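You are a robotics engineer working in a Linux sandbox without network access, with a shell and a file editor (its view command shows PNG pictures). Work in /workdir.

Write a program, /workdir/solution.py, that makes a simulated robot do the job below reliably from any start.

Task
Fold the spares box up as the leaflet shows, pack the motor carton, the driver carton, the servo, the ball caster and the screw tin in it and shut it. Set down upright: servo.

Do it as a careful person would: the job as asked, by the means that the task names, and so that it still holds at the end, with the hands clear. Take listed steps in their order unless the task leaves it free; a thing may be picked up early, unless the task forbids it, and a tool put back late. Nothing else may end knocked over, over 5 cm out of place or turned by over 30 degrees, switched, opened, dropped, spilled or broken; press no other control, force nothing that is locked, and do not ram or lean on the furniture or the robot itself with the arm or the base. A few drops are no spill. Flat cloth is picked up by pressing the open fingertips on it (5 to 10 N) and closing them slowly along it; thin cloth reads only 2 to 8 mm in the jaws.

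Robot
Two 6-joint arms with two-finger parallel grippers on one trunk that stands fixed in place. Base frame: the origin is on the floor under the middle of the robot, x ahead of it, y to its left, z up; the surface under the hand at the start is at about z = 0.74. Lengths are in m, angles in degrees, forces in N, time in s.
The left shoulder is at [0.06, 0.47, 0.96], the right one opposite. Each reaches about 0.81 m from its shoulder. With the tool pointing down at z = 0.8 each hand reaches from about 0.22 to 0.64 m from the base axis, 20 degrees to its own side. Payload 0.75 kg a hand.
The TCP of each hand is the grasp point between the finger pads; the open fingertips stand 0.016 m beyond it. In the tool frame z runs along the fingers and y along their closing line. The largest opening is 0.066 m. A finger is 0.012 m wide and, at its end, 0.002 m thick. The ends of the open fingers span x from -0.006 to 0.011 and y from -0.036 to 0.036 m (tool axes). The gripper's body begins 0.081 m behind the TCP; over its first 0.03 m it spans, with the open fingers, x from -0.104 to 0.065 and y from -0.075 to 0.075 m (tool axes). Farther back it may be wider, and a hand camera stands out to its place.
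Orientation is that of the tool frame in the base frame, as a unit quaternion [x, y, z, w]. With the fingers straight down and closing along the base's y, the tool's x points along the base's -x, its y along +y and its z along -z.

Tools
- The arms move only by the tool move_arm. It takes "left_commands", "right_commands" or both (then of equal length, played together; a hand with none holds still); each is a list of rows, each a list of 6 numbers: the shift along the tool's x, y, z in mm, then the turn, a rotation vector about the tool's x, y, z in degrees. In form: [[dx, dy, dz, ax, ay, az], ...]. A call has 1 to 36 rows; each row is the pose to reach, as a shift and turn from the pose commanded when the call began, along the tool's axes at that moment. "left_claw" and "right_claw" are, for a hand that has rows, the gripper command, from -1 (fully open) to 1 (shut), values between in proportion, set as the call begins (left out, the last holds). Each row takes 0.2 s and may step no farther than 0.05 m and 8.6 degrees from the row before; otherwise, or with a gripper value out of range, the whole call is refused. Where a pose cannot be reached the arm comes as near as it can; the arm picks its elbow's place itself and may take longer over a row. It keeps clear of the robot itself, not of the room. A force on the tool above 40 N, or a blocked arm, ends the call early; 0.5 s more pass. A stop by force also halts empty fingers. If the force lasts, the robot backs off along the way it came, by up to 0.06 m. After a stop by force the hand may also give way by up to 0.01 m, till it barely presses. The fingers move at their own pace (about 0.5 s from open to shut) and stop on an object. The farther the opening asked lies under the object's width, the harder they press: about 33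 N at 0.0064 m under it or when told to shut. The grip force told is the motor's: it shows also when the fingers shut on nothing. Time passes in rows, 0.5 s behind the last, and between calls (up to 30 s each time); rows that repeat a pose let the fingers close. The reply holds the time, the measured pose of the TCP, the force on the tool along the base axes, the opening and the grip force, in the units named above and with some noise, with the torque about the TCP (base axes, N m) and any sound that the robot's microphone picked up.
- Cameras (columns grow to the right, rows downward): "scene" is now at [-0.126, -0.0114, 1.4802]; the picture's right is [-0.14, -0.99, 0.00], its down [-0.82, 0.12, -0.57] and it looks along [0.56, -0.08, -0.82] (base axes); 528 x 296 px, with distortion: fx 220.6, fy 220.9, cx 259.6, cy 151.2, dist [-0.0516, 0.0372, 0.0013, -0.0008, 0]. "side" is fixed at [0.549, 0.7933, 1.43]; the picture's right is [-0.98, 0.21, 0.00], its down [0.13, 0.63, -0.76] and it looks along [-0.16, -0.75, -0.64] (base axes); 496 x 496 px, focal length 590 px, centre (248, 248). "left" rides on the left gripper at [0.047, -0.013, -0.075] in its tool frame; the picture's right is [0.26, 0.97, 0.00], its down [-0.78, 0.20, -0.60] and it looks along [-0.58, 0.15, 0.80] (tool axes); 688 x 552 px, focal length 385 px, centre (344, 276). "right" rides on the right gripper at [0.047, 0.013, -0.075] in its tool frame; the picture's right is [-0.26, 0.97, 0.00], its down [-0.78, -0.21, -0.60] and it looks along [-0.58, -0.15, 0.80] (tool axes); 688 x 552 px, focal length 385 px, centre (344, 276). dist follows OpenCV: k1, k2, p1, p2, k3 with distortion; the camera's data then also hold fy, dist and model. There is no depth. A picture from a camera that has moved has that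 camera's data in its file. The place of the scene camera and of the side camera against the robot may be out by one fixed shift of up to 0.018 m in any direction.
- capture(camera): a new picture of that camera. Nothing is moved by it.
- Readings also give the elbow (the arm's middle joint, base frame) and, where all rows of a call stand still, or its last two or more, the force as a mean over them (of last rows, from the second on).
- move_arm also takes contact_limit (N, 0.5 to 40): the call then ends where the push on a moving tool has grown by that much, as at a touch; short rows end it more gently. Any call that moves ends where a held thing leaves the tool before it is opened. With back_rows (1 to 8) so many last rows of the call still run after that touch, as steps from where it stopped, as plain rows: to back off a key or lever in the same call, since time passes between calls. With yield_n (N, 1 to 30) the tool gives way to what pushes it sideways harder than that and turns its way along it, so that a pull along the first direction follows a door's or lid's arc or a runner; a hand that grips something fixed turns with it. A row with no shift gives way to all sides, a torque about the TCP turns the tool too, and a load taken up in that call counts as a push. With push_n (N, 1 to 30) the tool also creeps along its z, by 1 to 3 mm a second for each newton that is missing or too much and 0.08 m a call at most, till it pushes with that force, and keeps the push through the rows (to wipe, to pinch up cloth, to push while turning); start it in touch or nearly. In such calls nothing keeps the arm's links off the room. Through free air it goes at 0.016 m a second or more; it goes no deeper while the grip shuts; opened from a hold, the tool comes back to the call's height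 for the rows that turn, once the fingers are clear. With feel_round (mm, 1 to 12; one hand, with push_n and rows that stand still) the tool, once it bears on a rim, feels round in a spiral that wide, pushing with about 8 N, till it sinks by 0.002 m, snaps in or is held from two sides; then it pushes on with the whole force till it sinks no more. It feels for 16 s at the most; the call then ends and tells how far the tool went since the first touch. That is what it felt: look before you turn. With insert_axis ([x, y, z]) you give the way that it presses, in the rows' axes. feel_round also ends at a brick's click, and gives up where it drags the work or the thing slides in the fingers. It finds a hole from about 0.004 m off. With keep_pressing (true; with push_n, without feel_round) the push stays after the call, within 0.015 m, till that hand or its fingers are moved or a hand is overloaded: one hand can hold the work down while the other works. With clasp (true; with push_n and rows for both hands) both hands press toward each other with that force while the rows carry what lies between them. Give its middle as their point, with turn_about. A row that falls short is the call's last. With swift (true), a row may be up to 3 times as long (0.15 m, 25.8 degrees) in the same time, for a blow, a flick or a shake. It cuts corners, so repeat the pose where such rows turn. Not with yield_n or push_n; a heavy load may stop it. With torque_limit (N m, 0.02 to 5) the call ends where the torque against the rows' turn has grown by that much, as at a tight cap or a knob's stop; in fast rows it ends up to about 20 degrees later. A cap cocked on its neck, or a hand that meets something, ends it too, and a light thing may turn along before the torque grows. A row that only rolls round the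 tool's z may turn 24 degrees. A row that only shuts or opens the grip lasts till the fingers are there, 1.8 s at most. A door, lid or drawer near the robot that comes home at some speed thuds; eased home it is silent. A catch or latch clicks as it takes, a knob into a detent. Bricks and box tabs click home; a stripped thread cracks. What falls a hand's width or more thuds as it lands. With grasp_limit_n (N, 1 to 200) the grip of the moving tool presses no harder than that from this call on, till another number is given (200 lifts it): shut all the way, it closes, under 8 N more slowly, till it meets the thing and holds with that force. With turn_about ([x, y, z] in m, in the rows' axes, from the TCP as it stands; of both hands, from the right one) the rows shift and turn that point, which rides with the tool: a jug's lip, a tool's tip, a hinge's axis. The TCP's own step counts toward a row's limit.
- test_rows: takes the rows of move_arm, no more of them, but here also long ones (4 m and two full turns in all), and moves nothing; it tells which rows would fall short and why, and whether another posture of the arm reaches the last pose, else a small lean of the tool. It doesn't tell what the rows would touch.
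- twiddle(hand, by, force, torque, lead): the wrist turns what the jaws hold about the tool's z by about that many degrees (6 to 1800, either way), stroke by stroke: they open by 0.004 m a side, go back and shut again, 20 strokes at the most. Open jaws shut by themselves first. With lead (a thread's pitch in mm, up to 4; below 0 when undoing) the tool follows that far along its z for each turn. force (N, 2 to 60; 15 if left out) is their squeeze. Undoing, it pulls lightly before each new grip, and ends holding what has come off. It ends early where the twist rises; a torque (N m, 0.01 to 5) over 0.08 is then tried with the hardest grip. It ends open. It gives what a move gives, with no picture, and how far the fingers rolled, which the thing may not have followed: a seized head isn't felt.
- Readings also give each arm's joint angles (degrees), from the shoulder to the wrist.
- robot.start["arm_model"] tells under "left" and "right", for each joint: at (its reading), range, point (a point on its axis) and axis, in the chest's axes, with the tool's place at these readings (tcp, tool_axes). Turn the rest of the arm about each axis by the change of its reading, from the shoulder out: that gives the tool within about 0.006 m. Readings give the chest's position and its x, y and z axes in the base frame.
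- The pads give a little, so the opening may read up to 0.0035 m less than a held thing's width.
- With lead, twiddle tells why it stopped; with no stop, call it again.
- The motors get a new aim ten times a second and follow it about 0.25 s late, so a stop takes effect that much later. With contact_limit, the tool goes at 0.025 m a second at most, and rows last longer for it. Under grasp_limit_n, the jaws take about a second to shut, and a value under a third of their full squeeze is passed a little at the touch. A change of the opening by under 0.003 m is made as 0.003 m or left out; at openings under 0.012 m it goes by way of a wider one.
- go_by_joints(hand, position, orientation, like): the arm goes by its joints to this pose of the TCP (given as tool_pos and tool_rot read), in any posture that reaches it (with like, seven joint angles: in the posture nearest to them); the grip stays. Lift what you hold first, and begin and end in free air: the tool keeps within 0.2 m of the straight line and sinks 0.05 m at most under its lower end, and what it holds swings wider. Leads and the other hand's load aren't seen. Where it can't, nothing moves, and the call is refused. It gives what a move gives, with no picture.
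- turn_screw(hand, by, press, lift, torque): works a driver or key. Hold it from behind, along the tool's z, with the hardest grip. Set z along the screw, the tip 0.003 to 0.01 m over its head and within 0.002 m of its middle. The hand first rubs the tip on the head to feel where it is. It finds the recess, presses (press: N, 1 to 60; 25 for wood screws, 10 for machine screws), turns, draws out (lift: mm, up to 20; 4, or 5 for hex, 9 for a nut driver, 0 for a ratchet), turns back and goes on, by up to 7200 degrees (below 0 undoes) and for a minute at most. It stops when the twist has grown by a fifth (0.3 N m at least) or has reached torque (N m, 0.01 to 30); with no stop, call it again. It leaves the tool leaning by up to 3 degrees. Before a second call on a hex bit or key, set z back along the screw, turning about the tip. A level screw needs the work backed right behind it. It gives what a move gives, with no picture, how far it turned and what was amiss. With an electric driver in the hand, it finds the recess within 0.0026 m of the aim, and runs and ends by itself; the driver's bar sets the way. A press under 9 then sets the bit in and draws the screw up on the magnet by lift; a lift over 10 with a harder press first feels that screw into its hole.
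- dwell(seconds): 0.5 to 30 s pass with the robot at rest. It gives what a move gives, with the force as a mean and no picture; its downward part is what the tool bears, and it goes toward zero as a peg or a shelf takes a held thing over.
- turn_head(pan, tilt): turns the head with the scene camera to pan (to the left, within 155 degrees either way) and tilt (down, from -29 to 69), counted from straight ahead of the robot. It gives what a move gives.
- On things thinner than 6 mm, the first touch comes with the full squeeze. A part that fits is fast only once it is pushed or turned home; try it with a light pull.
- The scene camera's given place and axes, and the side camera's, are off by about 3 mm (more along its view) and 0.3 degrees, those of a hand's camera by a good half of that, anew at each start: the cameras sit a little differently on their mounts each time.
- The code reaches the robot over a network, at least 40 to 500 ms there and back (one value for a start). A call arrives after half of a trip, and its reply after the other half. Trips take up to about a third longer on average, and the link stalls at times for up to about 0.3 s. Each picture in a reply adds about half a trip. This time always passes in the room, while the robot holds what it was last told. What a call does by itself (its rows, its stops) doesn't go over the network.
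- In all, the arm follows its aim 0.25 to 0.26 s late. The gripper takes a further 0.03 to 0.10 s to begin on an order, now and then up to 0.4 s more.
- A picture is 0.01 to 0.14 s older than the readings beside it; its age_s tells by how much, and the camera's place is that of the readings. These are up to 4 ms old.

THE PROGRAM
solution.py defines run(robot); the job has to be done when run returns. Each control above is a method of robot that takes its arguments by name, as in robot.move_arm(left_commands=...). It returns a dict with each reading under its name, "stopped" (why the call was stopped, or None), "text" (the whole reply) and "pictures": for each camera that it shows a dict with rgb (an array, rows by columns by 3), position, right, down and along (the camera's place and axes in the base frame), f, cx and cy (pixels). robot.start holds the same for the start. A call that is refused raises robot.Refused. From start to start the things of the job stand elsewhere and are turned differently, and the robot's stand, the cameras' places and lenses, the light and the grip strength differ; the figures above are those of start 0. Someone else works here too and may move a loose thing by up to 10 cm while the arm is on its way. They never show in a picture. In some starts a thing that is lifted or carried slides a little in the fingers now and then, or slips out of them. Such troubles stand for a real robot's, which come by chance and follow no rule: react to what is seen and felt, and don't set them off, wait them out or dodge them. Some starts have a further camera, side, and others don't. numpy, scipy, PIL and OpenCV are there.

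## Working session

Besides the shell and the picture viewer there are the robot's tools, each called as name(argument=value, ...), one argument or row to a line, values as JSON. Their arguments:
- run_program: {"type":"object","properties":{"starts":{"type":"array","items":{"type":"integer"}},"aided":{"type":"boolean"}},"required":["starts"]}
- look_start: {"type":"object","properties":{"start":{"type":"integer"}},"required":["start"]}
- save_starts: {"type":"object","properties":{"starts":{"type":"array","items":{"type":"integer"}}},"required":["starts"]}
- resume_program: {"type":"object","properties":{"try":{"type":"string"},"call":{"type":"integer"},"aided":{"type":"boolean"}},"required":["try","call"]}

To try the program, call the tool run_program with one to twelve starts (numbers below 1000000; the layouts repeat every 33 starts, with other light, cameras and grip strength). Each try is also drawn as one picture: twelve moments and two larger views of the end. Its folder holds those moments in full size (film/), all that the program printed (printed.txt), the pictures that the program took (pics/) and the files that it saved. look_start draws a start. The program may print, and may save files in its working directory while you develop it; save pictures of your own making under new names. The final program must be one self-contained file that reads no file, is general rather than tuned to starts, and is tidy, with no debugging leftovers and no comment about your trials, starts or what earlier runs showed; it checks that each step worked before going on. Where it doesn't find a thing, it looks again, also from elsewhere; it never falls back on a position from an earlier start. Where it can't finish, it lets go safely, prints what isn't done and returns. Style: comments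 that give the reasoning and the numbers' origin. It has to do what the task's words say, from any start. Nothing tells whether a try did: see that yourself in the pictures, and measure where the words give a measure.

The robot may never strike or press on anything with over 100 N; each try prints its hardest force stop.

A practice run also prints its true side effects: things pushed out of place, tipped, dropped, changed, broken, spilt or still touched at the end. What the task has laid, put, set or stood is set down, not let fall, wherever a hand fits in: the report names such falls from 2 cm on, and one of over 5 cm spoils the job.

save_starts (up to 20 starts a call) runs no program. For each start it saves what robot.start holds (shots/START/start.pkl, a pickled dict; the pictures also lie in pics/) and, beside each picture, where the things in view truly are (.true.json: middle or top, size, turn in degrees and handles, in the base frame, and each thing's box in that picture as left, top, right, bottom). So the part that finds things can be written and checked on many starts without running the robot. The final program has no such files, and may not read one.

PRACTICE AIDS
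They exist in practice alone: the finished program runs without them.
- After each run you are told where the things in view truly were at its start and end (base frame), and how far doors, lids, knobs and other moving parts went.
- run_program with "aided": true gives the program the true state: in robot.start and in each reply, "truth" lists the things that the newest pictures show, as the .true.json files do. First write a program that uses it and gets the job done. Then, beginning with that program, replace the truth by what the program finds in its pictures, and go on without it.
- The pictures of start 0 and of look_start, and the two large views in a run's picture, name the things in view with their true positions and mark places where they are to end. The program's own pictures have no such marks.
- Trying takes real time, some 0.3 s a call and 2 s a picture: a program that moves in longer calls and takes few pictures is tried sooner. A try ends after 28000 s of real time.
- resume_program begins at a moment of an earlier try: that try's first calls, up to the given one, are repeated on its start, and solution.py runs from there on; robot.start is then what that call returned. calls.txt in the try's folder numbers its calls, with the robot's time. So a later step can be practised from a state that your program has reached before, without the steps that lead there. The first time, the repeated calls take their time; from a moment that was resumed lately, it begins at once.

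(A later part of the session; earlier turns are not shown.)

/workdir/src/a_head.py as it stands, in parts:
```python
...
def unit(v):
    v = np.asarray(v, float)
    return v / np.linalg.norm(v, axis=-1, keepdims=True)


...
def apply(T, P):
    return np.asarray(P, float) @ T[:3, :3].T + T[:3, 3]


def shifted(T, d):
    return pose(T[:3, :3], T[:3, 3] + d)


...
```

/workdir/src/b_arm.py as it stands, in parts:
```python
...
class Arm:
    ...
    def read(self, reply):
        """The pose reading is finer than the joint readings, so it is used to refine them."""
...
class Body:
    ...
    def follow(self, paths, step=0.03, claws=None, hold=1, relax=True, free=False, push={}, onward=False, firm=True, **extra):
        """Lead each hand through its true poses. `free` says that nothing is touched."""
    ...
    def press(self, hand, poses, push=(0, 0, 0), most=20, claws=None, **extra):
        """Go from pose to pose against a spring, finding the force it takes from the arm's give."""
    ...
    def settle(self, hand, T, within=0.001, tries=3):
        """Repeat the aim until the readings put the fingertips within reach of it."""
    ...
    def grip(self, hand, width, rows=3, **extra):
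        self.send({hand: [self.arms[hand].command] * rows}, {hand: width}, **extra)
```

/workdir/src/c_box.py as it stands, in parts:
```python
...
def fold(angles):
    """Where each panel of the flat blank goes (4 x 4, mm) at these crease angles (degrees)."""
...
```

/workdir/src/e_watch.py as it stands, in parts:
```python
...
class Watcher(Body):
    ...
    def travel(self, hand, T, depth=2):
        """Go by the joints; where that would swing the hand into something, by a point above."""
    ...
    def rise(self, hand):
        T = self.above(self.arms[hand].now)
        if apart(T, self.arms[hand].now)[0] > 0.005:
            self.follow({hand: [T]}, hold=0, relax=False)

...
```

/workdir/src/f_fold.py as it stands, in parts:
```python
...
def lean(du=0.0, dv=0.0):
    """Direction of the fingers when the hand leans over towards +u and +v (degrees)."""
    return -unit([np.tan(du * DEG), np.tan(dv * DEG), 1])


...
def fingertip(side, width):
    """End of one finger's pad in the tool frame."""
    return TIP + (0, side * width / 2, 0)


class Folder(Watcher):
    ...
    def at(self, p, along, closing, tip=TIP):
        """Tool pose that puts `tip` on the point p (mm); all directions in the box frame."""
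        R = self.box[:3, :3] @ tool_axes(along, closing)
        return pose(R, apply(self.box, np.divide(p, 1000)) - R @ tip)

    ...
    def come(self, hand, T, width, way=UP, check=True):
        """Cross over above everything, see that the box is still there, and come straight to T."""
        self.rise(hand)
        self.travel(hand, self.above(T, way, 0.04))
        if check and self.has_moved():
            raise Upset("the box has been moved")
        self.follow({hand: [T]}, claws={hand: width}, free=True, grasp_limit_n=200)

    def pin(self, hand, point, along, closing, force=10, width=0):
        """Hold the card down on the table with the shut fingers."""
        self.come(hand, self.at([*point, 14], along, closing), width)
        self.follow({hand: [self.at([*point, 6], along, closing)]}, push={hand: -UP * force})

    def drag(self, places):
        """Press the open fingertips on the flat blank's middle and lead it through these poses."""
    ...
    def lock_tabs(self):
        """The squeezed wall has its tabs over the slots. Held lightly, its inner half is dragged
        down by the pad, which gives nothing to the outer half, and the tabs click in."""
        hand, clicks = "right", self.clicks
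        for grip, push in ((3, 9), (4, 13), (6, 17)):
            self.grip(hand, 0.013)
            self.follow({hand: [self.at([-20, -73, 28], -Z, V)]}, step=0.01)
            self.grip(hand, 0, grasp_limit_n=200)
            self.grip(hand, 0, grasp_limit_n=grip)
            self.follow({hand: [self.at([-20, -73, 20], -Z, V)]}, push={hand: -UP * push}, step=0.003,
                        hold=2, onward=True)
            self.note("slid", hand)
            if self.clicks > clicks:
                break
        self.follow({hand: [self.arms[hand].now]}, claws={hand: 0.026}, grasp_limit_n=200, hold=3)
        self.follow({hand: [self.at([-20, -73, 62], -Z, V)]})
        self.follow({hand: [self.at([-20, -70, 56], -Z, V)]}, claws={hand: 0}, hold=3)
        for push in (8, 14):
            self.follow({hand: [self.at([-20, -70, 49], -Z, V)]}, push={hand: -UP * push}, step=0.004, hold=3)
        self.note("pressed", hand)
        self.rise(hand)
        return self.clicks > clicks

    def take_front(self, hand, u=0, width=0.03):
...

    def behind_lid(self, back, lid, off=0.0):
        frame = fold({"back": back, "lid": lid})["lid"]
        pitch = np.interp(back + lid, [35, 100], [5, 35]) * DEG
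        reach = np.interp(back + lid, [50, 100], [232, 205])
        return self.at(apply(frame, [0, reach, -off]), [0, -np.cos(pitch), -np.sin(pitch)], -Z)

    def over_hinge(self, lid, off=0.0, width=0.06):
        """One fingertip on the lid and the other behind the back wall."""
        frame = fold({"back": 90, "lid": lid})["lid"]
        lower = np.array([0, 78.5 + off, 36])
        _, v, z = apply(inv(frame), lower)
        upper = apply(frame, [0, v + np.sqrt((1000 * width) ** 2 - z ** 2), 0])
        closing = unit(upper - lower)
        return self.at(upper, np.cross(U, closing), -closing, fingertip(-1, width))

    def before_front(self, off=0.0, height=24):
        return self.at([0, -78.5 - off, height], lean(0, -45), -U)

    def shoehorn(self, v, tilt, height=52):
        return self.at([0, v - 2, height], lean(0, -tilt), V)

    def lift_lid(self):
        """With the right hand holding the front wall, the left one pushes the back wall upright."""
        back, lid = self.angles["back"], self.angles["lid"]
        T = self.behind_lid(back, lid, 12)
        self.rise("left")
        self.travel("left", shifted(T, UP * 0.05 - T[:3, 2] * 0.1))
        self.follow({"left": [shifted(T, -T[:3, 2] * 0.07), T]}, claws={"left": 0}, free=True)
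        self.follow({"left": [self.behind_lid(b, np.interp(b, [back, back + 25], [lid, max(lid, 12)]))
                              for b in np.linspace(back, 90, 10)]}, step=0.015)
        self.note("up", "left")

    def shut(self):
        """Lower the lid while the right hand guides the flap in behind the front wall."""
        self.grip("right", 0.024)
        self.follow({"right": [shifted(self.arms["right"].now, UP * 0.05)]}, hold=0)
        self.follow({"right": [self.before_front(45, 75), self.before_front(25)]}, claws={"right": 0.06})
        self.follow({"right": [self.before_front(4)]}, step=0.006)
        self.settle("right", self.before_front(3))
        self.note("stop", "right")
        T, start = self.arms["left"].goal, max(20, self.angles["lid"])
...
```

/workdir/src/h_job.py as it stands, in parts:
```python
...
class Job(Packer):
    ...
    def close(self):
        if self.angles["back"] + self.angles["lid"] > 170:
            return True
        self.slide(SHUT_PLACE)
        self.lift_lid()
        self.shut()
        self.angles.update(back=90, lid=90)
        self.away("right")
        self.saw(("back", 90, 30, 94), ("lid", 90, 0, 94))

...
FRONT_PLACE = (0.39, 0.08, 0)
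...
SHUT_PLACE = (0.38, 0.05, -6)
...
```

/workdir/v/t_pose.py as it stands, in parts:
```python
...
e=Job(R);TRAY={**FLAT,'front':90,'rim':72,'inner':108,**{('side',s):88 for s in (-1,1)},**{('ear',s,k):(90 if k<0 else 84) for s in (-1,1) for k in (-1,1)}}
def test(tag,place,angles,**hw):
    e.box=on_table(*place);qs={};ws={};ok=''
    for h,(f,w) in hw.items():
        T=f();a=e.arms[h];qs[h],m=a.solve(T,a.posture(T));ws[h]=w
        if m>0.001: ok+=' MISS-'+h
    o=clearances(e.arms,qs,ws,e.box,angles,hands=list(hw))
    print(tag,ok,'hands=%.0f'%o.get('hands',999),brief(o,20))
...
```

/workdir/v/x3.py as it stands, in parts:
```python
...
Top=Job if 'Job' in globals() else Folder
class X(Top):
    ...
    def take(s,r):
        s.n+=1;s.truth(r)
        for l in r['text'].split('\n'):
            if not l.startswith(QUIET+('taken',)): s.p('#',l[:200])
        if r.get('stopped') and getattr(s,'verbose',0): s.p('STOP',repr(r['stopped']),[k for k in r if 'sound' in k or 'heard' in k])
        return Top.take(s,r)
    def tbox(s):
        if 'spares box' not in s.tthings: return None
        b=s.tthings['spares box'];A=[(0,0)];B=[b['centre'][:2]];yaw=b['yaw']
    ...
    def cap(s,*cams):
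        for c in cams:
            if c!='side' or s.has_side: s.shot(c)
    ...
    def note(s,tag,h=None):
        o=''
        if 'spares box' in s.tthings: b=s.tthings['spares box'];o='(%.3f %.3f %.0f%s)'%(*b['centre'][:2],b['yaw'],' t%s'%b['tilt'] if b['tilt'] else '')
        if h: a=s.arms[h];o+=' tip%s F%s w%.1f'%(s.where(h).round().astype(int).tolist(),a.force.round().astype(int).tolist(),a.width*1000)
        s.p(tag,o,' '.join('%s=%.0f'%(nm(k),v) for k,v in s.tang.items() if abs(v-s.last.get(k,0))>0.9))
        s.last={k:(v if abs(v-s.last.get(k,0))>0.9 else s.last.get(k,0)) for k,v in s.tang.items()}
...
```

```bash
cd /workdir; python3 - <<'E'
p='src/f_fold.py';s=open(p).read()
a=s.index('    def behind_lid(')
s=s[:a]+'''    def behind_lid(self, back, lid, off=0.0):
        """The shut fingers against the lid; close to its hinge if that is already creased."""
        frame = fold({"back": back, "lid": lid})["lid"]
        pitch = np.interp(back + lid, [35, 100], [5, 35]) * DEG
        reach = np.interp(lid, [15, 40], [np.interp(back + lid, [50, 100], [232, 205]), 138])
        return self.at(apply(frame, [0, reach, -off]), [0, -np.cos(pitch), -np.sin(pitch)], -Z)

    def span(self, point, lid, way, width, off=0.0):
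        """One fingertip on a point, and the other on the lid, that `way` along it from there."""
        frame = fold({"back": 90, "lid": lid})["lid"]
        _, v, z = apply(inv(frame), point)
        closing = way * unit(point - apply(frame, [0, v + way * np.sqrt((1000 * width) ** 2 - z ** 2), 0]))
        along = np.cross(closing, U)
        return self.at(point - off * along, along, closing, fingertip(way, width))

    def over_hinge(self, lid, off=0.0):
        return self.span(np.array([0, 78.5 + off, 36]), lid, 1, 0.06)

    def over_flap(self, lid, flap, off=0.0):
        return self.span(apply(fold({"back": 90, "lid": lid, "flap": flap})["flap"], [0, 286, 0]), lid, -1, 0.047, off)

    def before_front(self, off=0.0, height=24):
        return self.at([0, -78.5 - off, height], lean(0, -45), -U)

    def lift_lid(self):
        """With the right hand holding the front wall, the left one pushes the back wall upright."""
        back, lid = self.angles["back"], self.angles["lid"]
        T = self.behind_lid(back, lid, 12)
        self.rise("left")
        self.travel("left", shifted(T, UP * 0.05 - T[:3, 2] * 0.1))
        self.follow({"left": [shifted(T, -T[:3, 2] * 0.07), T]}, claws={"left": 0}, free=True)
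        self.follow({"left": [self.behind_lid(b, np.interp(b, [back, back + 25], [lid, max(lid, 12)]))
                              for b in np.linspace(back, 90, 10)]}, step=0.015)
        self.note("up", "left")

    def lower_lid(self):
        """The left hand, astride the hinge, bends the lid over while the right one stops the box."""
        self.grip("right", 0.024)
        self.follow({"right": [shifted(self.arms["right"].now, UP * 0.05)]}, hold=0)
        self.follow({"right": [self.before_front(45, 75), self.before_front(25)]}, claws={"right": 0.06})
        self.follow({"right": [self.before_front(4)]}, step=0.006)
        self.settle("right", self.before_front(3))
        self.note("stop", "right")
        T, start = self.arms["left"].goal, np.clip(self.angles["lid"], 20, 50)
        self.follow({"left": [shifted(T, T[:3, 1] * 0.03)]}, claws={"left": 0.06}, step=0.01)
        self.follow({"left": [self.over_hinge(a, np.interp(a, [15, 50], [12, 0])) for a in np.linspace(start, 54, 8)]},
                    step=0.006, onward=True)
        self.press("left", [self.over_hinge(a) for a in (58, 60)], self.box[:3, :3] @ (0, -1, -2), most=10)
        self.note("lid 60", "left")

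    def tuck_flap(self):
        """The right hand, astride the lid's front edge, bends the flap in and leads it down."""
        hand = "right"
        self.follow({hand: [self.before_front(45, 60), shifted(self.over_flap(60, 30, 30), self.box[:3, 1] * -0.03)]},
                    claws={hand: 0.047})
        self.follow({hand: [self.over_flap(60, 40, 25), self.over_flap(66, 45)]}, step=0.01)
        self.note("taken", hand)
        self.cap("side")
        self.follow({"left": [self.at([0, 78.5, 36], lean(0, 60), V, fingertip(1, 0.06))]}, step=0.01)
        self.note("backing", "left")
        push = self.press(hand, [self.over_flap(68, a) for a in (65, 80, 92, 100, 104)], (0, 0, -2), most=20)
        self.cap("side")
        push = self.press(hand, [self.over_flap(a, 106) for a in (71, 74, 77, 79)], push, most=20)
        self.cap("side")
        self.note("entered", hand)
        self.press(hand, [self.at([0, -22, z], lean(0, -15), V, fingertip(1, OPEN)) for z in (64, 56, 50, 47, 46)],
                   (0, 0, -3), most=14, claws={hand: OPEN})
        self.note("home", hand)
        self.follow({"left": [shifted(self.arms["left"].now, self.box[:3, :3] @ (0, 0.02, 0.02))]})
        self.rise(hand)
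'''
s=s.replace('''        self.follow({hand: [self.at([-20, -73, 62], -Z, V)]})
        self.follow({hand: [self.at([-20, -70, 56], -Z, V)]}, claws={hand: 0}, hold=3)
        for push in (8, 14):
            self.follow({hand: [self.at([-20, -70, 49], -Z, V)]}, push={hand: -UP * push}, step=0.004, hold=3)
        self.note("pressed", hand)
        self.rise(hand)
        return self.clicks > clicks
''','''        self.rise(hand)
        return self.clicks > clicks

    def seat_rim(self):
        """Press the rim level, with the fingertips lying across it."""
        hand = "right"
        poses = [self.at([0, -71, z], lean(0, -10), -U) for z in (57, 50, 47, 45, 45, 45)]
        self.come(hand, poses[0], OPEN, check=False)
        self.press(hand, poses[1:], (0, 0, -5), most=24)
        self.note("pressed", hand)
        self.rise(hand)
''')
open(p,'w').write(s)
p='src/h_job.py';s=open(p).read()
s=s.replace("        self.shut()\n","        self.lower_lid()\n        self.tuck_flap()\n")
open(p,'w').write(s)
p='v/x3.py';s=open(p).read()
s=s.replace("        return Top.take(s,r)","""        Top.take(s,r)
        if r.get('stopped') and 'held thing' not in r['stopped']: s.note('stop L','left');s.note('stop R','right')
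        return r""")
open(p,'w').write(s)
E
cat v/t_pose.py; cd v; cat > /tmp/t.py <<'E'
import sys; sys.path.insert(0,'/workdir/v')
from t_pose import *
A={**FLAT,'front':90,'rim':90,'inner':90,'back':90,'flap':62,**{(k,s):88 for s in (-1,1) for k in ('side','wing')},**{('ear',s,k):88 for s in (-1,1) for k in (-1,1)}}
P=SHUT_PLACE
test('appr',P,{**A,'lid':60},left=(lambda:e.over_hinge(60),.06),right=(lambda:shifted(e.over_flap(60,30,30),e.box[:3,1]*-.03),.047))
test('appr2',P,{**A,'lid':60},left=(lambda:e.over_hinge(60),.06),right=(lambda:e.over_flap(60,40,25),.047))
test('take',P,{**A,'lid':66},left=(lambda:e.over_hinge(60),.06),right=(lambda:e.over_flap(66,45),.047))
B=lambda:e.at([0,78.5,36],lean(0,60),V,fingertip(1,.06))
test('push',P,{**A,'lid':68,'flap':104},left=(B,.06),right=(lambda:e.over_flap(68,104),.047))
test('in',P,{**A,'lid':79,'flap':104},left=(B,.06),right=(lambda:e.over_flap(79,104),.047))
test('home',P,{**A,'lid':90,'flap':90},left=(B,.06),right=(lambda:e.at([0,-22,47],lean(0,-15),V,fingertip(1,OPEN)),OPEN))
test('rim',FRONT_PLACE,{**A,'back':0,'flap':0},right=(lambda:e.at([0,-71,48],lean(0,-10),-U),OPEN))
test('retry',P,{**A,'back':50,'lid':52},left=(lambda:e.behind_lid(50,52,12),0))
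test('retry',P,{**A,'back':90,'lid':52},left=(lambda:e.behind_lid(90,52,0),0))
E
python3 /tmp/t.py
```

```text
from chk import *
st=pickle.load(open('/workdir/shots/20/start.pkl','rb'))
class R: start=st
e=Job(R);TRAY={**FLAT,'front':90,'rim':72,'inner':108,**{('side',s):88 for s in (-1,1)},**{('ear',s,k):(90 if k<0 else 84) for s in (-1,1) for k in (-1,1)}}
def test(tag,place,angles,**hw):
    e.box=on_table(*place);qs={};ws={};ok=''
    for h,(f,w) in hw.items():
        T=f();a=e.arms[h];qs[h],m=a.solve(T,a.posture(T));ws[h]=w
        if m>0.001: ok+=' MISS-'+h
    o=clearances(e.arms,qs,ws,e.box,angles,hands=list(hw))
    print(tag,ok,'hands=%.0f'%o.get('hands',999),brief(o,20))
if __name__=='__main__':
  for ur,dur in ((-20,0),(20,0),(45,0),(60,0),(45,10)):
    for ul,du,dv,cl in ((-65,0,0,-V),(-65,-10,20,U),(-65,0,30,U),(-65,-15,10,-V),(-65,0,20,U)):
        test((ur,dur,ul,du,dv,cl[:2]),FRONT_PLACE,TRAY,right=(lambda:e.at([ur,-73,12],lean(dur,0),V),0.009),left=(lambda:e.at([ul,-70,50],lean(du,dv),cl),0))
appr  MISS-right hands=44 l:fing-back=1 l:fing-lid=0 r:limdeg=0 r:elbowdeg=3
appr2  MISS-right hands=46 l:fing-back=1 l:fing-lid=0 r:limdeg=0 r:elbowdeg=0
take  hands=19 l:fing-back=1 l:fing-lid=5 r:limdeg=13 r:fing-lid=0 hands=19
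push  hands=57 l:fing-back=1 r:fing-lid=0 r:fing-flap=0
in  hands=65 l:fing-back=1 r:fing-rim=5 r:fing-lid=0 r:fing-flap=0
home  hands=65 l:fing-back=1 r:fing-lid=0
rim  hands=999 r:limdeg=18 r:fing-front=0 r:fing-rim=0 r:fing-inner=1
retry  hands=999 
retry  hands=999 l:fing-lid=0
```

```bash
cd /workdir; ls; ls src v; wc -l src/*.py
```

```text
pics
runs
shots
solution.py
src
start0
v
src:
a_head.py
b_arm.py
c_box.py
d_see.py
e_watch.py
f_fold.py
g_items.py
h_job.py

v:
__pycache__
a.png
avg.npy
avg.py
b.png
brief.sh
cal.pkl
cal.py
cal2.py
cal3.py
cal4.py
cal5.py
cal6.py
chk.py
col.py
crop.py
dev.py
dry.py
err15.pkl
err_048_start20.pkl
err_048_start25.pkl
err_048_start30.pkl
exp.py
fing.py
flat.py
g.py
h_job_old.txt
kin.py
last.sh
lay.py
m.py
show_avg.py
side.py
stiff.py
t_cal.py
t_cal2.py
t_cal3.py
t_design.py
t_dry.py
t_edge.py
t_find.py
t_find2.py
t_ground.py
t_hand.py
t_items0.py
t_items1.py
t_items2.py
t_items3.py
t_look.py
t_mount.py
t_p2.py
t_p3.py
t_plan.py
t_plan2.py
t_pose.py
t_slot.py
t_views.py
x2.py
x3.py
   86 src/a_head.py
  305 src/b_arm.py
   55 src/c_box.py
  201 src/d_see.py
  321 src/e_watch.py
  398 src/f_fold.py
  322 src/g_items.py
  245 src/h_job.py
 1933 total
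```

```bash
cd /workdir; cat src/a_head.py src/b_arm.py src/c_box.py
```

```text
import re
from collections import namedtuple
from functools import partial
from itertools import islice, product

import numpy as np
import cv2
from scipy.spatial.transform import Rotation as Rot

HANDS = ("left", "right")
TABLE = 0.74            # height of the table top, as the task gives it
UP = np.array([0.0, 0.0, 1.0])
DEG = np.pi / 180


class GiveUp(Exception):
    """A step could not be done, even after trying again."""


class Upset(Exception):
    """Something unexpected has happened: let go, look again and start the step anew."""


# ---------------------------------------------------------------- geometry

def unit(v):
    v = np.asarray(v, float)
    return v / np.linalg.norm(v, axis=-1, keepdims=True)


def turn(axis, angle):
    """Rotation matrix about a unit axis (Rodrigues), angle in radians."""
    x, y, z = axis
    k = np.array([[0, -z, y], [z, 0, -x], [-y, x, 0]])
    return np.eye(3) + np.sin(angle) * k + (1 - np.cos(angle)) * (k @ k)


def rotvec(R):
    return cv2.Rodrigues(np.ascontiguousarray(R[:3, :3]))[0][:, 0]


def pose(R=None, p=(0, 0, 0)):
    T = np.eye(4)
    if R is not None:
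        T[:3, :3] = R
    T[:3, 3] = p
    return T


def twist(x):
    """Pose from a shift and a rotation vector."""
    return pose(cv2.Rodrigues(np.array(x[3:6], float))[0], x[:3])


def inv(T):
    R = T[:3, :3].T
    return pose(R, -R @ T[:3, 3])


def apply(T, P):
    return np.asarray(P, float) @ T[:3, :3].T + T[:3, 3]


def shifted(T, d):
    return pose(T[:3, :3], T[:3, 3] + d)


def blend(A, B, s):
    R = A[:3, :3] @ cv2.Rodrigues(s * rotvec(A[:3, :3].T @ B[:3, :3]))[0]
    return pose(R, (1 - s) * A[:3, 3] + s * B[:3, 3])


def apart(A, B):
    """Distance and angle between two poses."""
    return np.linalg.norm(A[:3, 3] - B[:3, 3]), np.linalg.norm(rotvec(A[:3, :3].T @ B[:3, :3]))


def wrap(a):
    return (a + np.pi) % (2 * np.pi) - np.pi


def tool_axes(along, closing):
    """Tool orientation: fingers along `along`, closing line nearest to `closing`."""
    z = unit(along)
    y = unit(closing - z * np.dot(closing, z))
    return np.stack([np.cross(y, z), y, z], 1)


# ---------------------------------------------------------------- the arms

JOINTS = [0, 1, 3, 4, 5, 6]     # the third joint of the readings is a dummy
TIP = np.array([0.005, 0.0, 0.016])    # end of the shut fingers in the tool frame
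OPEN = 0.066
WRIST = 0.2             # from the TCP back to where the three wrist axes meet


class Arm:
    """Kinematics of one arm, the errors of its readings and the friction of its joints."""

    # Spread of the error terms before anything is seen: joint zeros (6), shift (3) and
    # tilt (2) of the base, sag of shoulder and elbow per N m (2), scale of the waist (1),
    # and the seat of the hand camera (6). They follow the task's "millimetres and degrees".
    SPREAD = np.r_[np.array([1.2, 1.5, 1.5, 3, 3, 3]) * DEG, [0.004] * 3, [0.5 * DEG] * 2,
                   [0.06 * DEG] * 2, 0.006, [0.0016] * 3, [0.2 * DEG] * 3]

    STIFF = np.array([120.0, 265, 227, 25, 60, 20])     # N m per radian of each joint

    def __init__(self, start, hand):
        self.hand = hand
        self.side = 1 if hand == "left" else -1
        model, chest = start["arm_model"][hand], np.array(start["chest position"])
        self.q0 = np.radians(model["at"])[JOINTS]
        self.points = np.array(model["point"])[JOINTS] + chest
        self.axes = unit(np.array(model["axis"])[JOINTS])
        self.limits = np.radians(model["range"])[JOINTS]
        self.home = pose(Rot.from_matrix(np.array(model["tool_axes"]).T).as_matrix(),
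                         model["tcp"] + chest)
        self.shoulder = self.points[1]
        self.mount = pose(Rot.from_euler("ZXZ", [-90 - 14.83 * self.side, 36.65, 180],
                                         degrees=True).as_matrix(),
                          (0.0474, -0.0126 * self.side, -0.0753))
        self.errors = np.zeros(len(self.SPREAD))
        self.q = self.q0.copy()
        self.command = self.home.copy()     # pose that the motors were last told
        self.goal = None                    # true pose last aimed at
        self.width = start[hand + "_width"]
        self.force = np.zeros(3)
        # Command less reading while a joint turns up or down; refined from every free move.
        self.lag_up = np.radians([0.18, -0.1, 0.12, 0.25, 0.3, 0.15])
        self.lag_down = np.radians([-0.22, -2.3, -0.8, -0.25, -0.4, -0.25])

    def chain(self, q):
        """Nominal tool pose, and each joint's point and axis."""
        R, t = np.eye(3), np.zeros(3)
        points, axes = np.empty((6, 3)), np.empty((6, 3))
        for j in range(6):
            p = self.points[j]
            points[j], axes[j] = R @ p + t, R @ self.axes[j]
            r = turn(self.axes[j], q[j] - self.q0[j])
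            t = t + R @ (p - r @ p)
            R = R @ r
        return pose(R, t) @ self.home, points, axes

    def weight(self, q):
        """Rough torque of the arm's own weight on shoulder and elbow (N m)."""
        _, points, _ = self.chain(q)
        radial = unit(points[4] - points[1] - UP * (points[4] - points[1])[2])
        r = (points - points[1]) @ radial
        elbow = 9.81 * (0.7 * (r[3] - r[2]) + 0.75 * (r[5] - r[2]))
        return np.array([elbow + 9.81 * 1.9 * r[2], elbow])

    def actual(self, q, errors=None):
        """True tool pose at the joint readings q."""
        e = self.errors if errors is None else errors
        bent = q + e[:6]
        bent[0] += e[13] * (q[0] - 0.9)
        bent[1:3] += e[11:13] * (self.weight(q) - (7.0, 3.0))
        base = twist(np.r_[0, 0, 0, e[9:11], 0])
        base[:3, 3] = e[6:9] + self.shoulder - base[:3, :3] @ self.shoulder
        return base @ self.chain(bent)[0]

    def camera(self, q, errors=None):
        e = self.errors if errors is None else errors
        return self.actual(q, e) @ self.mount @ twist(e[14:20])

    def nominal_joints(self, T, q, rounds=40):
        """Damped Newton steps to the joints at which the nominal tool is at T."""
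        q = q.copy()
        for _ in range(rounds):
            C, points, axes = self.chain(q)
            miss = np.r_[T[:3, 3] - C[:3, 3], 0.2 * rotvec(T[:3, :3] @ C[:3, :3].T)]
            if miss @ miss < 1e-9:
                break
            J = np.vstack([np.cross(axes, C[:3, 3] - points).T, 0.2 * axes.T])
            step = np.linalg.solve(J.T @ J + 2e-5 * np.eye(6), J.T @ miss)
            q = np.clip(q + step * min(1, 0.4 / max(abs(step).max(), 1e-9)), *self.limits.T)
        return q, np.linalg.norm(miss)

    def posture(self, T):
        """Joints for T with the elbow up and the wrist bent down, in closed form."""
        centre = T[:3, 3] - WRIST * T[:3, 2]
        q = np.r_[self.q0[0], 0.3, 1.1, 0, 0, 0]
        for _ in range(12):
            _, points, axes = self.chain(q)
            J = np.cross(axes[:3], points[4] - points[:3]).T
            step = np.linalg.solve(J.T @ J + 1e-4 * np.eye(3), J.T @ (centre - points[4]))
            q[:3] = np.clip(q[:3] + np.clip(step, -0.5, 0.5), *self.limits[:3].T)
        C, _, axes = self.chain(q)
        F = np.stack([axes[3], axes[4], np.cross(axes[3], axes[4])], 1)
        q[3:] = Rot.from_matrix(F.T @ T[:3, :3] @ C[:3, :3].T @ F).as_euler("XYX")
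        q[5] *= np.sign(axes[3] @ axes[5])
        return np.clip(q, *self.limits.T)

    def solve(self, T, q=None):
        """Joint readings at which the tool truly is at T, and the miss left over."""
        q = self.q if q is None else q
        for _ in range(6):
            aim = T @ inv(self.actual(q)) @ self.chain(q)[0]
            last, (q, miss) = q, self.nominal_joints(aim, q)
            if abs(q - last).max() < 0.004:
                break
        return q, miss

    def read(self, reply):
        """The pose reading is finer than the joint readings, so it is used to refine them."""
        h = self.hand
        T = pose(Rot.from_quat(reply[h + "_tool_rot"]).as_matrix(), reply[h + "_tool_pos"])
        q = np.radians(reply[h + "_joint angles"])[JOINTS]
        C, points, axes = self.chain(q)
        w = np.array([1 / 1e-4] * 3 + [1 / 1e-3] * 3)
        J = np.vstack([np.cross(axes, C[:3, 3] - points).T, axes.T]) * w[:, None]
        miss = np.r_[T[:3, 3] - C[:3, 3], rotvec(T[:3, :3] @ C[:3, :3].T)] * w
        self.q = q + np.linalg.solve(J.T @ J + np.eye(6) / 1e-3 ** 2, J.T @ miss)
        self.width = reply[h + "_width"]
        self.force = np.array(reply.get(h + "_mean force", reply[h + "_contact_force"]), float)

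    @property
    def now(self):
        return self.actual(self.q)

    def lags(self, q):
        """Lag when turning up and down; the shoulder's grows with the weight on it."""
        scale = np.ones(6)
        scale[1] = 0.45 + 0.55 * self.weight(q)[0] / 7.0
        return self.lag_up * scale, self.lag_down * scale, scale

    def commands(self, poses, hold, relax, push=None, firm=True):
        """Motor poses that lead the tool through the true poses in spite of friction.

        A joint starts to turn only when its command leads it by the lag, so the lag is
        added in the direction in which each joint has to go. With `relax` the command
        then returns to the middle of that band, where the joints do not creep.
        """
        q = at = self.q
        lead = np.zeros(6)
        moved = np.zeros(6)
        out = []
        for T in poses:
            q, miss = self.solve(T, q)
            if miss > 0.004:
                raise Upset(f"the {self.hand} arm cannot reach {T[:3, 3].round(3)}")
            step = q - at
            go = abs(step) > 0.04 * DEG
            moved = np.where(go, np.where(np.sign(step) == lead, moved, 0) + abs(step), moved)
            lead = np.where(go, np.sign(step), lead)
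            at = np.where(go, q, at)
            up, down, _ = self.lags(q)
            bend = np.zeros(6)
            if push is not None:
                C, points, axes = self.chain(q)
                bend = np.cross(axes, apply(C, TIP) - points) @ push / self.STIFF
                if firm:
                    lead[1] = np.sign(bend[1])
            out.append(self.chain(q + bend + (up + down) / 2 + lead * (up - down) / 2)[0])
        self.aim = (q, lead, moved)
        out += [out[-1]] * hold
        if relax:
            out.append(self.chain(q + (up + down) / 2)[0])
        return out

    def learn(self):
        """Refine the lags from where a move through free air has ended."""
        q, lead, moved = self.aim
        miss = np.clip((q - self.q) / self.lags(q)[2], -0.6 * DEG, 0.6 * DEG)
        gain = np.where(moved > 1.0 * DEG, 0.25, 0.0)
        self.lag_up += gain * miss * (lead > 0)
        self.lag_down += gain * miss * (lead < 0)
        self.lag_down = np.minimum(self.lag_down, self.lag_up)


def line(A, poses, step, angle=7 * DEG):
    """Poses from A through `poses`, no more than `step` apart."""
    out = []
    for B in poses:
        d, a = apart(A, B)
        n = int(max(d / step, a / angle) - 1e-6) + 1
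        out += [blend(A, B, (i + 1) / n) for i in range(n)]
        A = B
    return out


class Body:
    """Moves the two arms in terms of true poses."""

    def __init__(self, robot):
        self.robot = robot
        self.arms = {h: Arm(robot.start, h) for h in HANDS}
        self.load = None        # the loose thing that is being carried
        self.clicks = 0
        self.take(robot.start)

    def take(self, reply):
        self.reply = reply
        self.clicks += sum(t.count("click") for t in reply["text"].splitlines() if t.startswith("heard"))
        for arm in self.arms.values():
            arm.read(reply)
        return reply

    def send(self, commands, claws=None, **extra):
        """Play motor poses; the shorter list waits at its end. False if a touch ended them."""
        todo = [{h: c[min(i, len(c) - 1)] for h, c in commands.items()}
                for i in range(max(map(len, commands.values())))]
        while todo:
            rows, last = [], {h: self.arms[h].command for h in commands}
            for nxt in todo:
                # A row may step 0.05 m and 8.6 degrees; longer steps are split.
                gaps = [apart(last[h], nxt[h]) for h in nxt]
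                k = int(max(max(d / 0.048, a / (8.3 * DEG)) for d, a in gaps)) + 1
                rows += [{h: blend(last[h], nxt[h], (j + 1) / k) for h in nxt} for j in range(k)]
                last = nxt
            rows, todo, call = rows[:36], rows[36:], dict(extra)
            for h in commands:
                origin = inv(self.arms[h].command)
                steps = [origin @ row[h] for row in rows]
                call[h + "_commands"] = [np.r_[E[:3, 3] * 1000, rotvec(E) / DEG].tolist() for E in steps]
                self.arms[h].command = rows[-1][h]
                if claws and h in claws:
                    call[h + "_claw"] = float(np.clip(1 - 2 * claws[h] / OPEN, -1, 1))
            why = self.take(self.robot.move_arm(**call))["stopped"]
            if why:
                for arm in self.arms.values():
                    arm.command = arm.chain(arm.q)[0]
                row = re.search(r"stopped in row (\d+)", self.reply["text"])
                # Card that slides between the pads is reported as lost; the move goes on.
                if "held thing" in why and row and not self.load:
                    todo = rows[int(row[1]) - 1:] + todo
                elif "contact_limit" in extra and "held thing" not in why:
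                    return False
                else:
                    raise Upset(why)
        return True

    def follow(self, paths, step=0.03, claws=None, hold=1, relax=True, free=False, push={}, onward=False, firm=True, **extra):
        """Lead each hand through its true poses. `free` says that nothing is touched."""
        commands = {}
        for h, poses in paths.items():
            arm = self.arms[h]
            commands[h] = arm.commands(line(arm.goal if onward else arm.now, poses, step), hold, relax and h not in push, push.get(h), firm)
            arm.goal = poses[-1]
        done = self.send(commands, claws, **extra)
        if done and free:
            for h in paths:
                self.arms[h].learn()
        return done

    def press(self, hand, poses, push=(0, 0, 0), most=20, claws=None, **extra):
        """Go from pose to pose against a spring, finding the force it takes from the arm's give."""
        arm, push = self.arms[hand], np.array(push, float)
        for T in poses:
            if not self.follow({hand: [T]}, step=0.008, onward=True, push={hand: push}, hold=0, claws=claws, firm=False, **extra):
                break
            C, points, axes = arm.chain(arm.q)
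            J = np.cross(axes, apply(C, TIP) - points)
            push = push + 0.6 * np.linalg.solve(J.T / arm.STIFF @ J, apply(T, TIP) - apply(arm.now, TIP))
            push *= min(1, most / max(np.linalg.norm(push), 1e-6))
            self.note("  press %s %s" % (push.round(), (1000 * (apply(arm.now, TIP) - apply(T, TIP))).round()), hand)
        return push

    def settle(self, hand, T, within=0.001, tries=3):
        """Repeat the aim until the readings put the fingertips within reach of it."""
        arm = self.arms[hand]
        for _ in range(tries):
            if np.linalg.norm(apply(arm.now, TIP) - apply(T, TIP)) < within:
                return True
            self.follow({hand: [T]})
        return False

    def jump(self, hand, T):
        """Go by the joints through free air; this also fixes what the motors are told."""
        arm = self.arms[hand]
        self.swing(hand, arm.solve(T, arm.posture(T))[0])
        arm.goal = T

    def swing(self, hand, q, depth=3):
        arm = self.arms[hand]
        up, down, _ = arm.lags(q)
        C = arm.chain(q + (up + down) / 2)[0]
        try:
            self.take(self.robot.go_by_joints(hand=hand, position=C[:3, 3].tolist(),
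                                              orientation=Rot.from_matrix(C[:3, :3]).as_quat().tolist(),
                                              like=np.insert(np.degrees(q), 2, 0).tolist()))
        except self.robot.Refused as refusal:
            # A wide swing is refused; its halves stay nearer to their straight lines.
            if not depth:
                raise Upset(f"the {hand} arm finds no way") from refusal
            self.swing(hand, (arm.q + q) / 2, depth - 1)
            return self.swing(hand, q, depth - 1)
        arm.command = C

    def grip(self, hand, width, rows=3, **extra):
        self.send({hand: [self.arms[hand].command] * rows}, {hand: width}, **extra)


# ---------------------------------------------------------------- the blank

# Box frame, in mm: origin under the middle of the floor, u across towards the side wall
# that is far from the robot, v towards the lid, z up. Sizes were measured on the blank.
CARD = 3.0
U, V, Z = np.eye(3)
NEAR, FAR, FRONT, REAR = -1, 1, -1, 1


def mirrored(half):
    return half + [(-u, v) for u, v in reversed(half)]


def blank():
    """Each panel's parent, a point of its crease, its way out from there and its outline."""
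    panels = {
        "floor": (None, (0, 0), V, mirrored([(91.5, -76.5), (91.5, 76.5)])),
        "front": ("floor", (0, -76.5), -V, mirrored([(94.3, -121.5), (94.3, -76.5)])),
        "rim": ("front", (0, -121.5), -V, mirrored([(89.9, -128.5), (90, -121.5)])),
        "inner": ("rim", (0, -128.5), -V, mirrored([(33, -171.7), (35, -175), (67, -175), (69, -171.7),
                                                    (87.3, -171.7), (89.9, -128.5)])),
        "back": ("floor", (0, 76.5), V, mirrored([(92.5, 76.5), (92.5, 121.7)])),
        "lid": ("back", (0, 121.7), V, mirrored([(88.2, 121.7), (88.2, 265)])),
        "flap": ("lid", (0, 265), V, mirrored([(82.7, 265), (70.7, 302)])),
    }
    for s in (NEAR, FAR):
        def flip(points):
            return [(s * u, v) for u, v in points[::s]]
        panels["side", s] = ("floor", (91.5 * s, 0), s * U,
                             flip([(91.5, -74.3), (137.5, -74.3), (137.5, 74.3), (91.5, 74.3)]))
        panels["ear", s, FRONT] = (("side", s), (115 * s, -73.5), -V, flip(
            [(95.7, -132.3), (125.5, -132.3), (136, -112.3), (136, -73.5), (95.7, -73.5)]))
        panels["ear", s, REAR] = (("side", s), (115 * s, 73.5), V, flip(
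            [(95.2, 73.5), (135.7, 73.5), (135.7, 106), (125.7, 126.2), (95.2, 126.2)]))
        panels["wing", s] = ("lid", (87 * s, 200), s * U, flip(
            [(87, 128), (95, 129.8), (103, 135), (110, 143), (117, 154), (124.7, 167.5),
             (124.7, 243.8), (87, 258.5)]))
    return panels


PANELS = blank()
CREASES = list(PANELS)[1:]


def fold(angles):
    """Where each panel of the flat blank goes (4 x 4, mm) at these crease angles (degrees)."""
    frames = {"floor": np.eye(4)}
    for name in CREASES:
        parent, point, out, _ = PANELS[name]
        R = turn(np.cross(out, Z), angles.get(name, 0) * DEG)
        p = np.r_[point, CARD / 2]
        frames[name] = frames[parent] @ pose(R, p - R @ p)
    return frames
```

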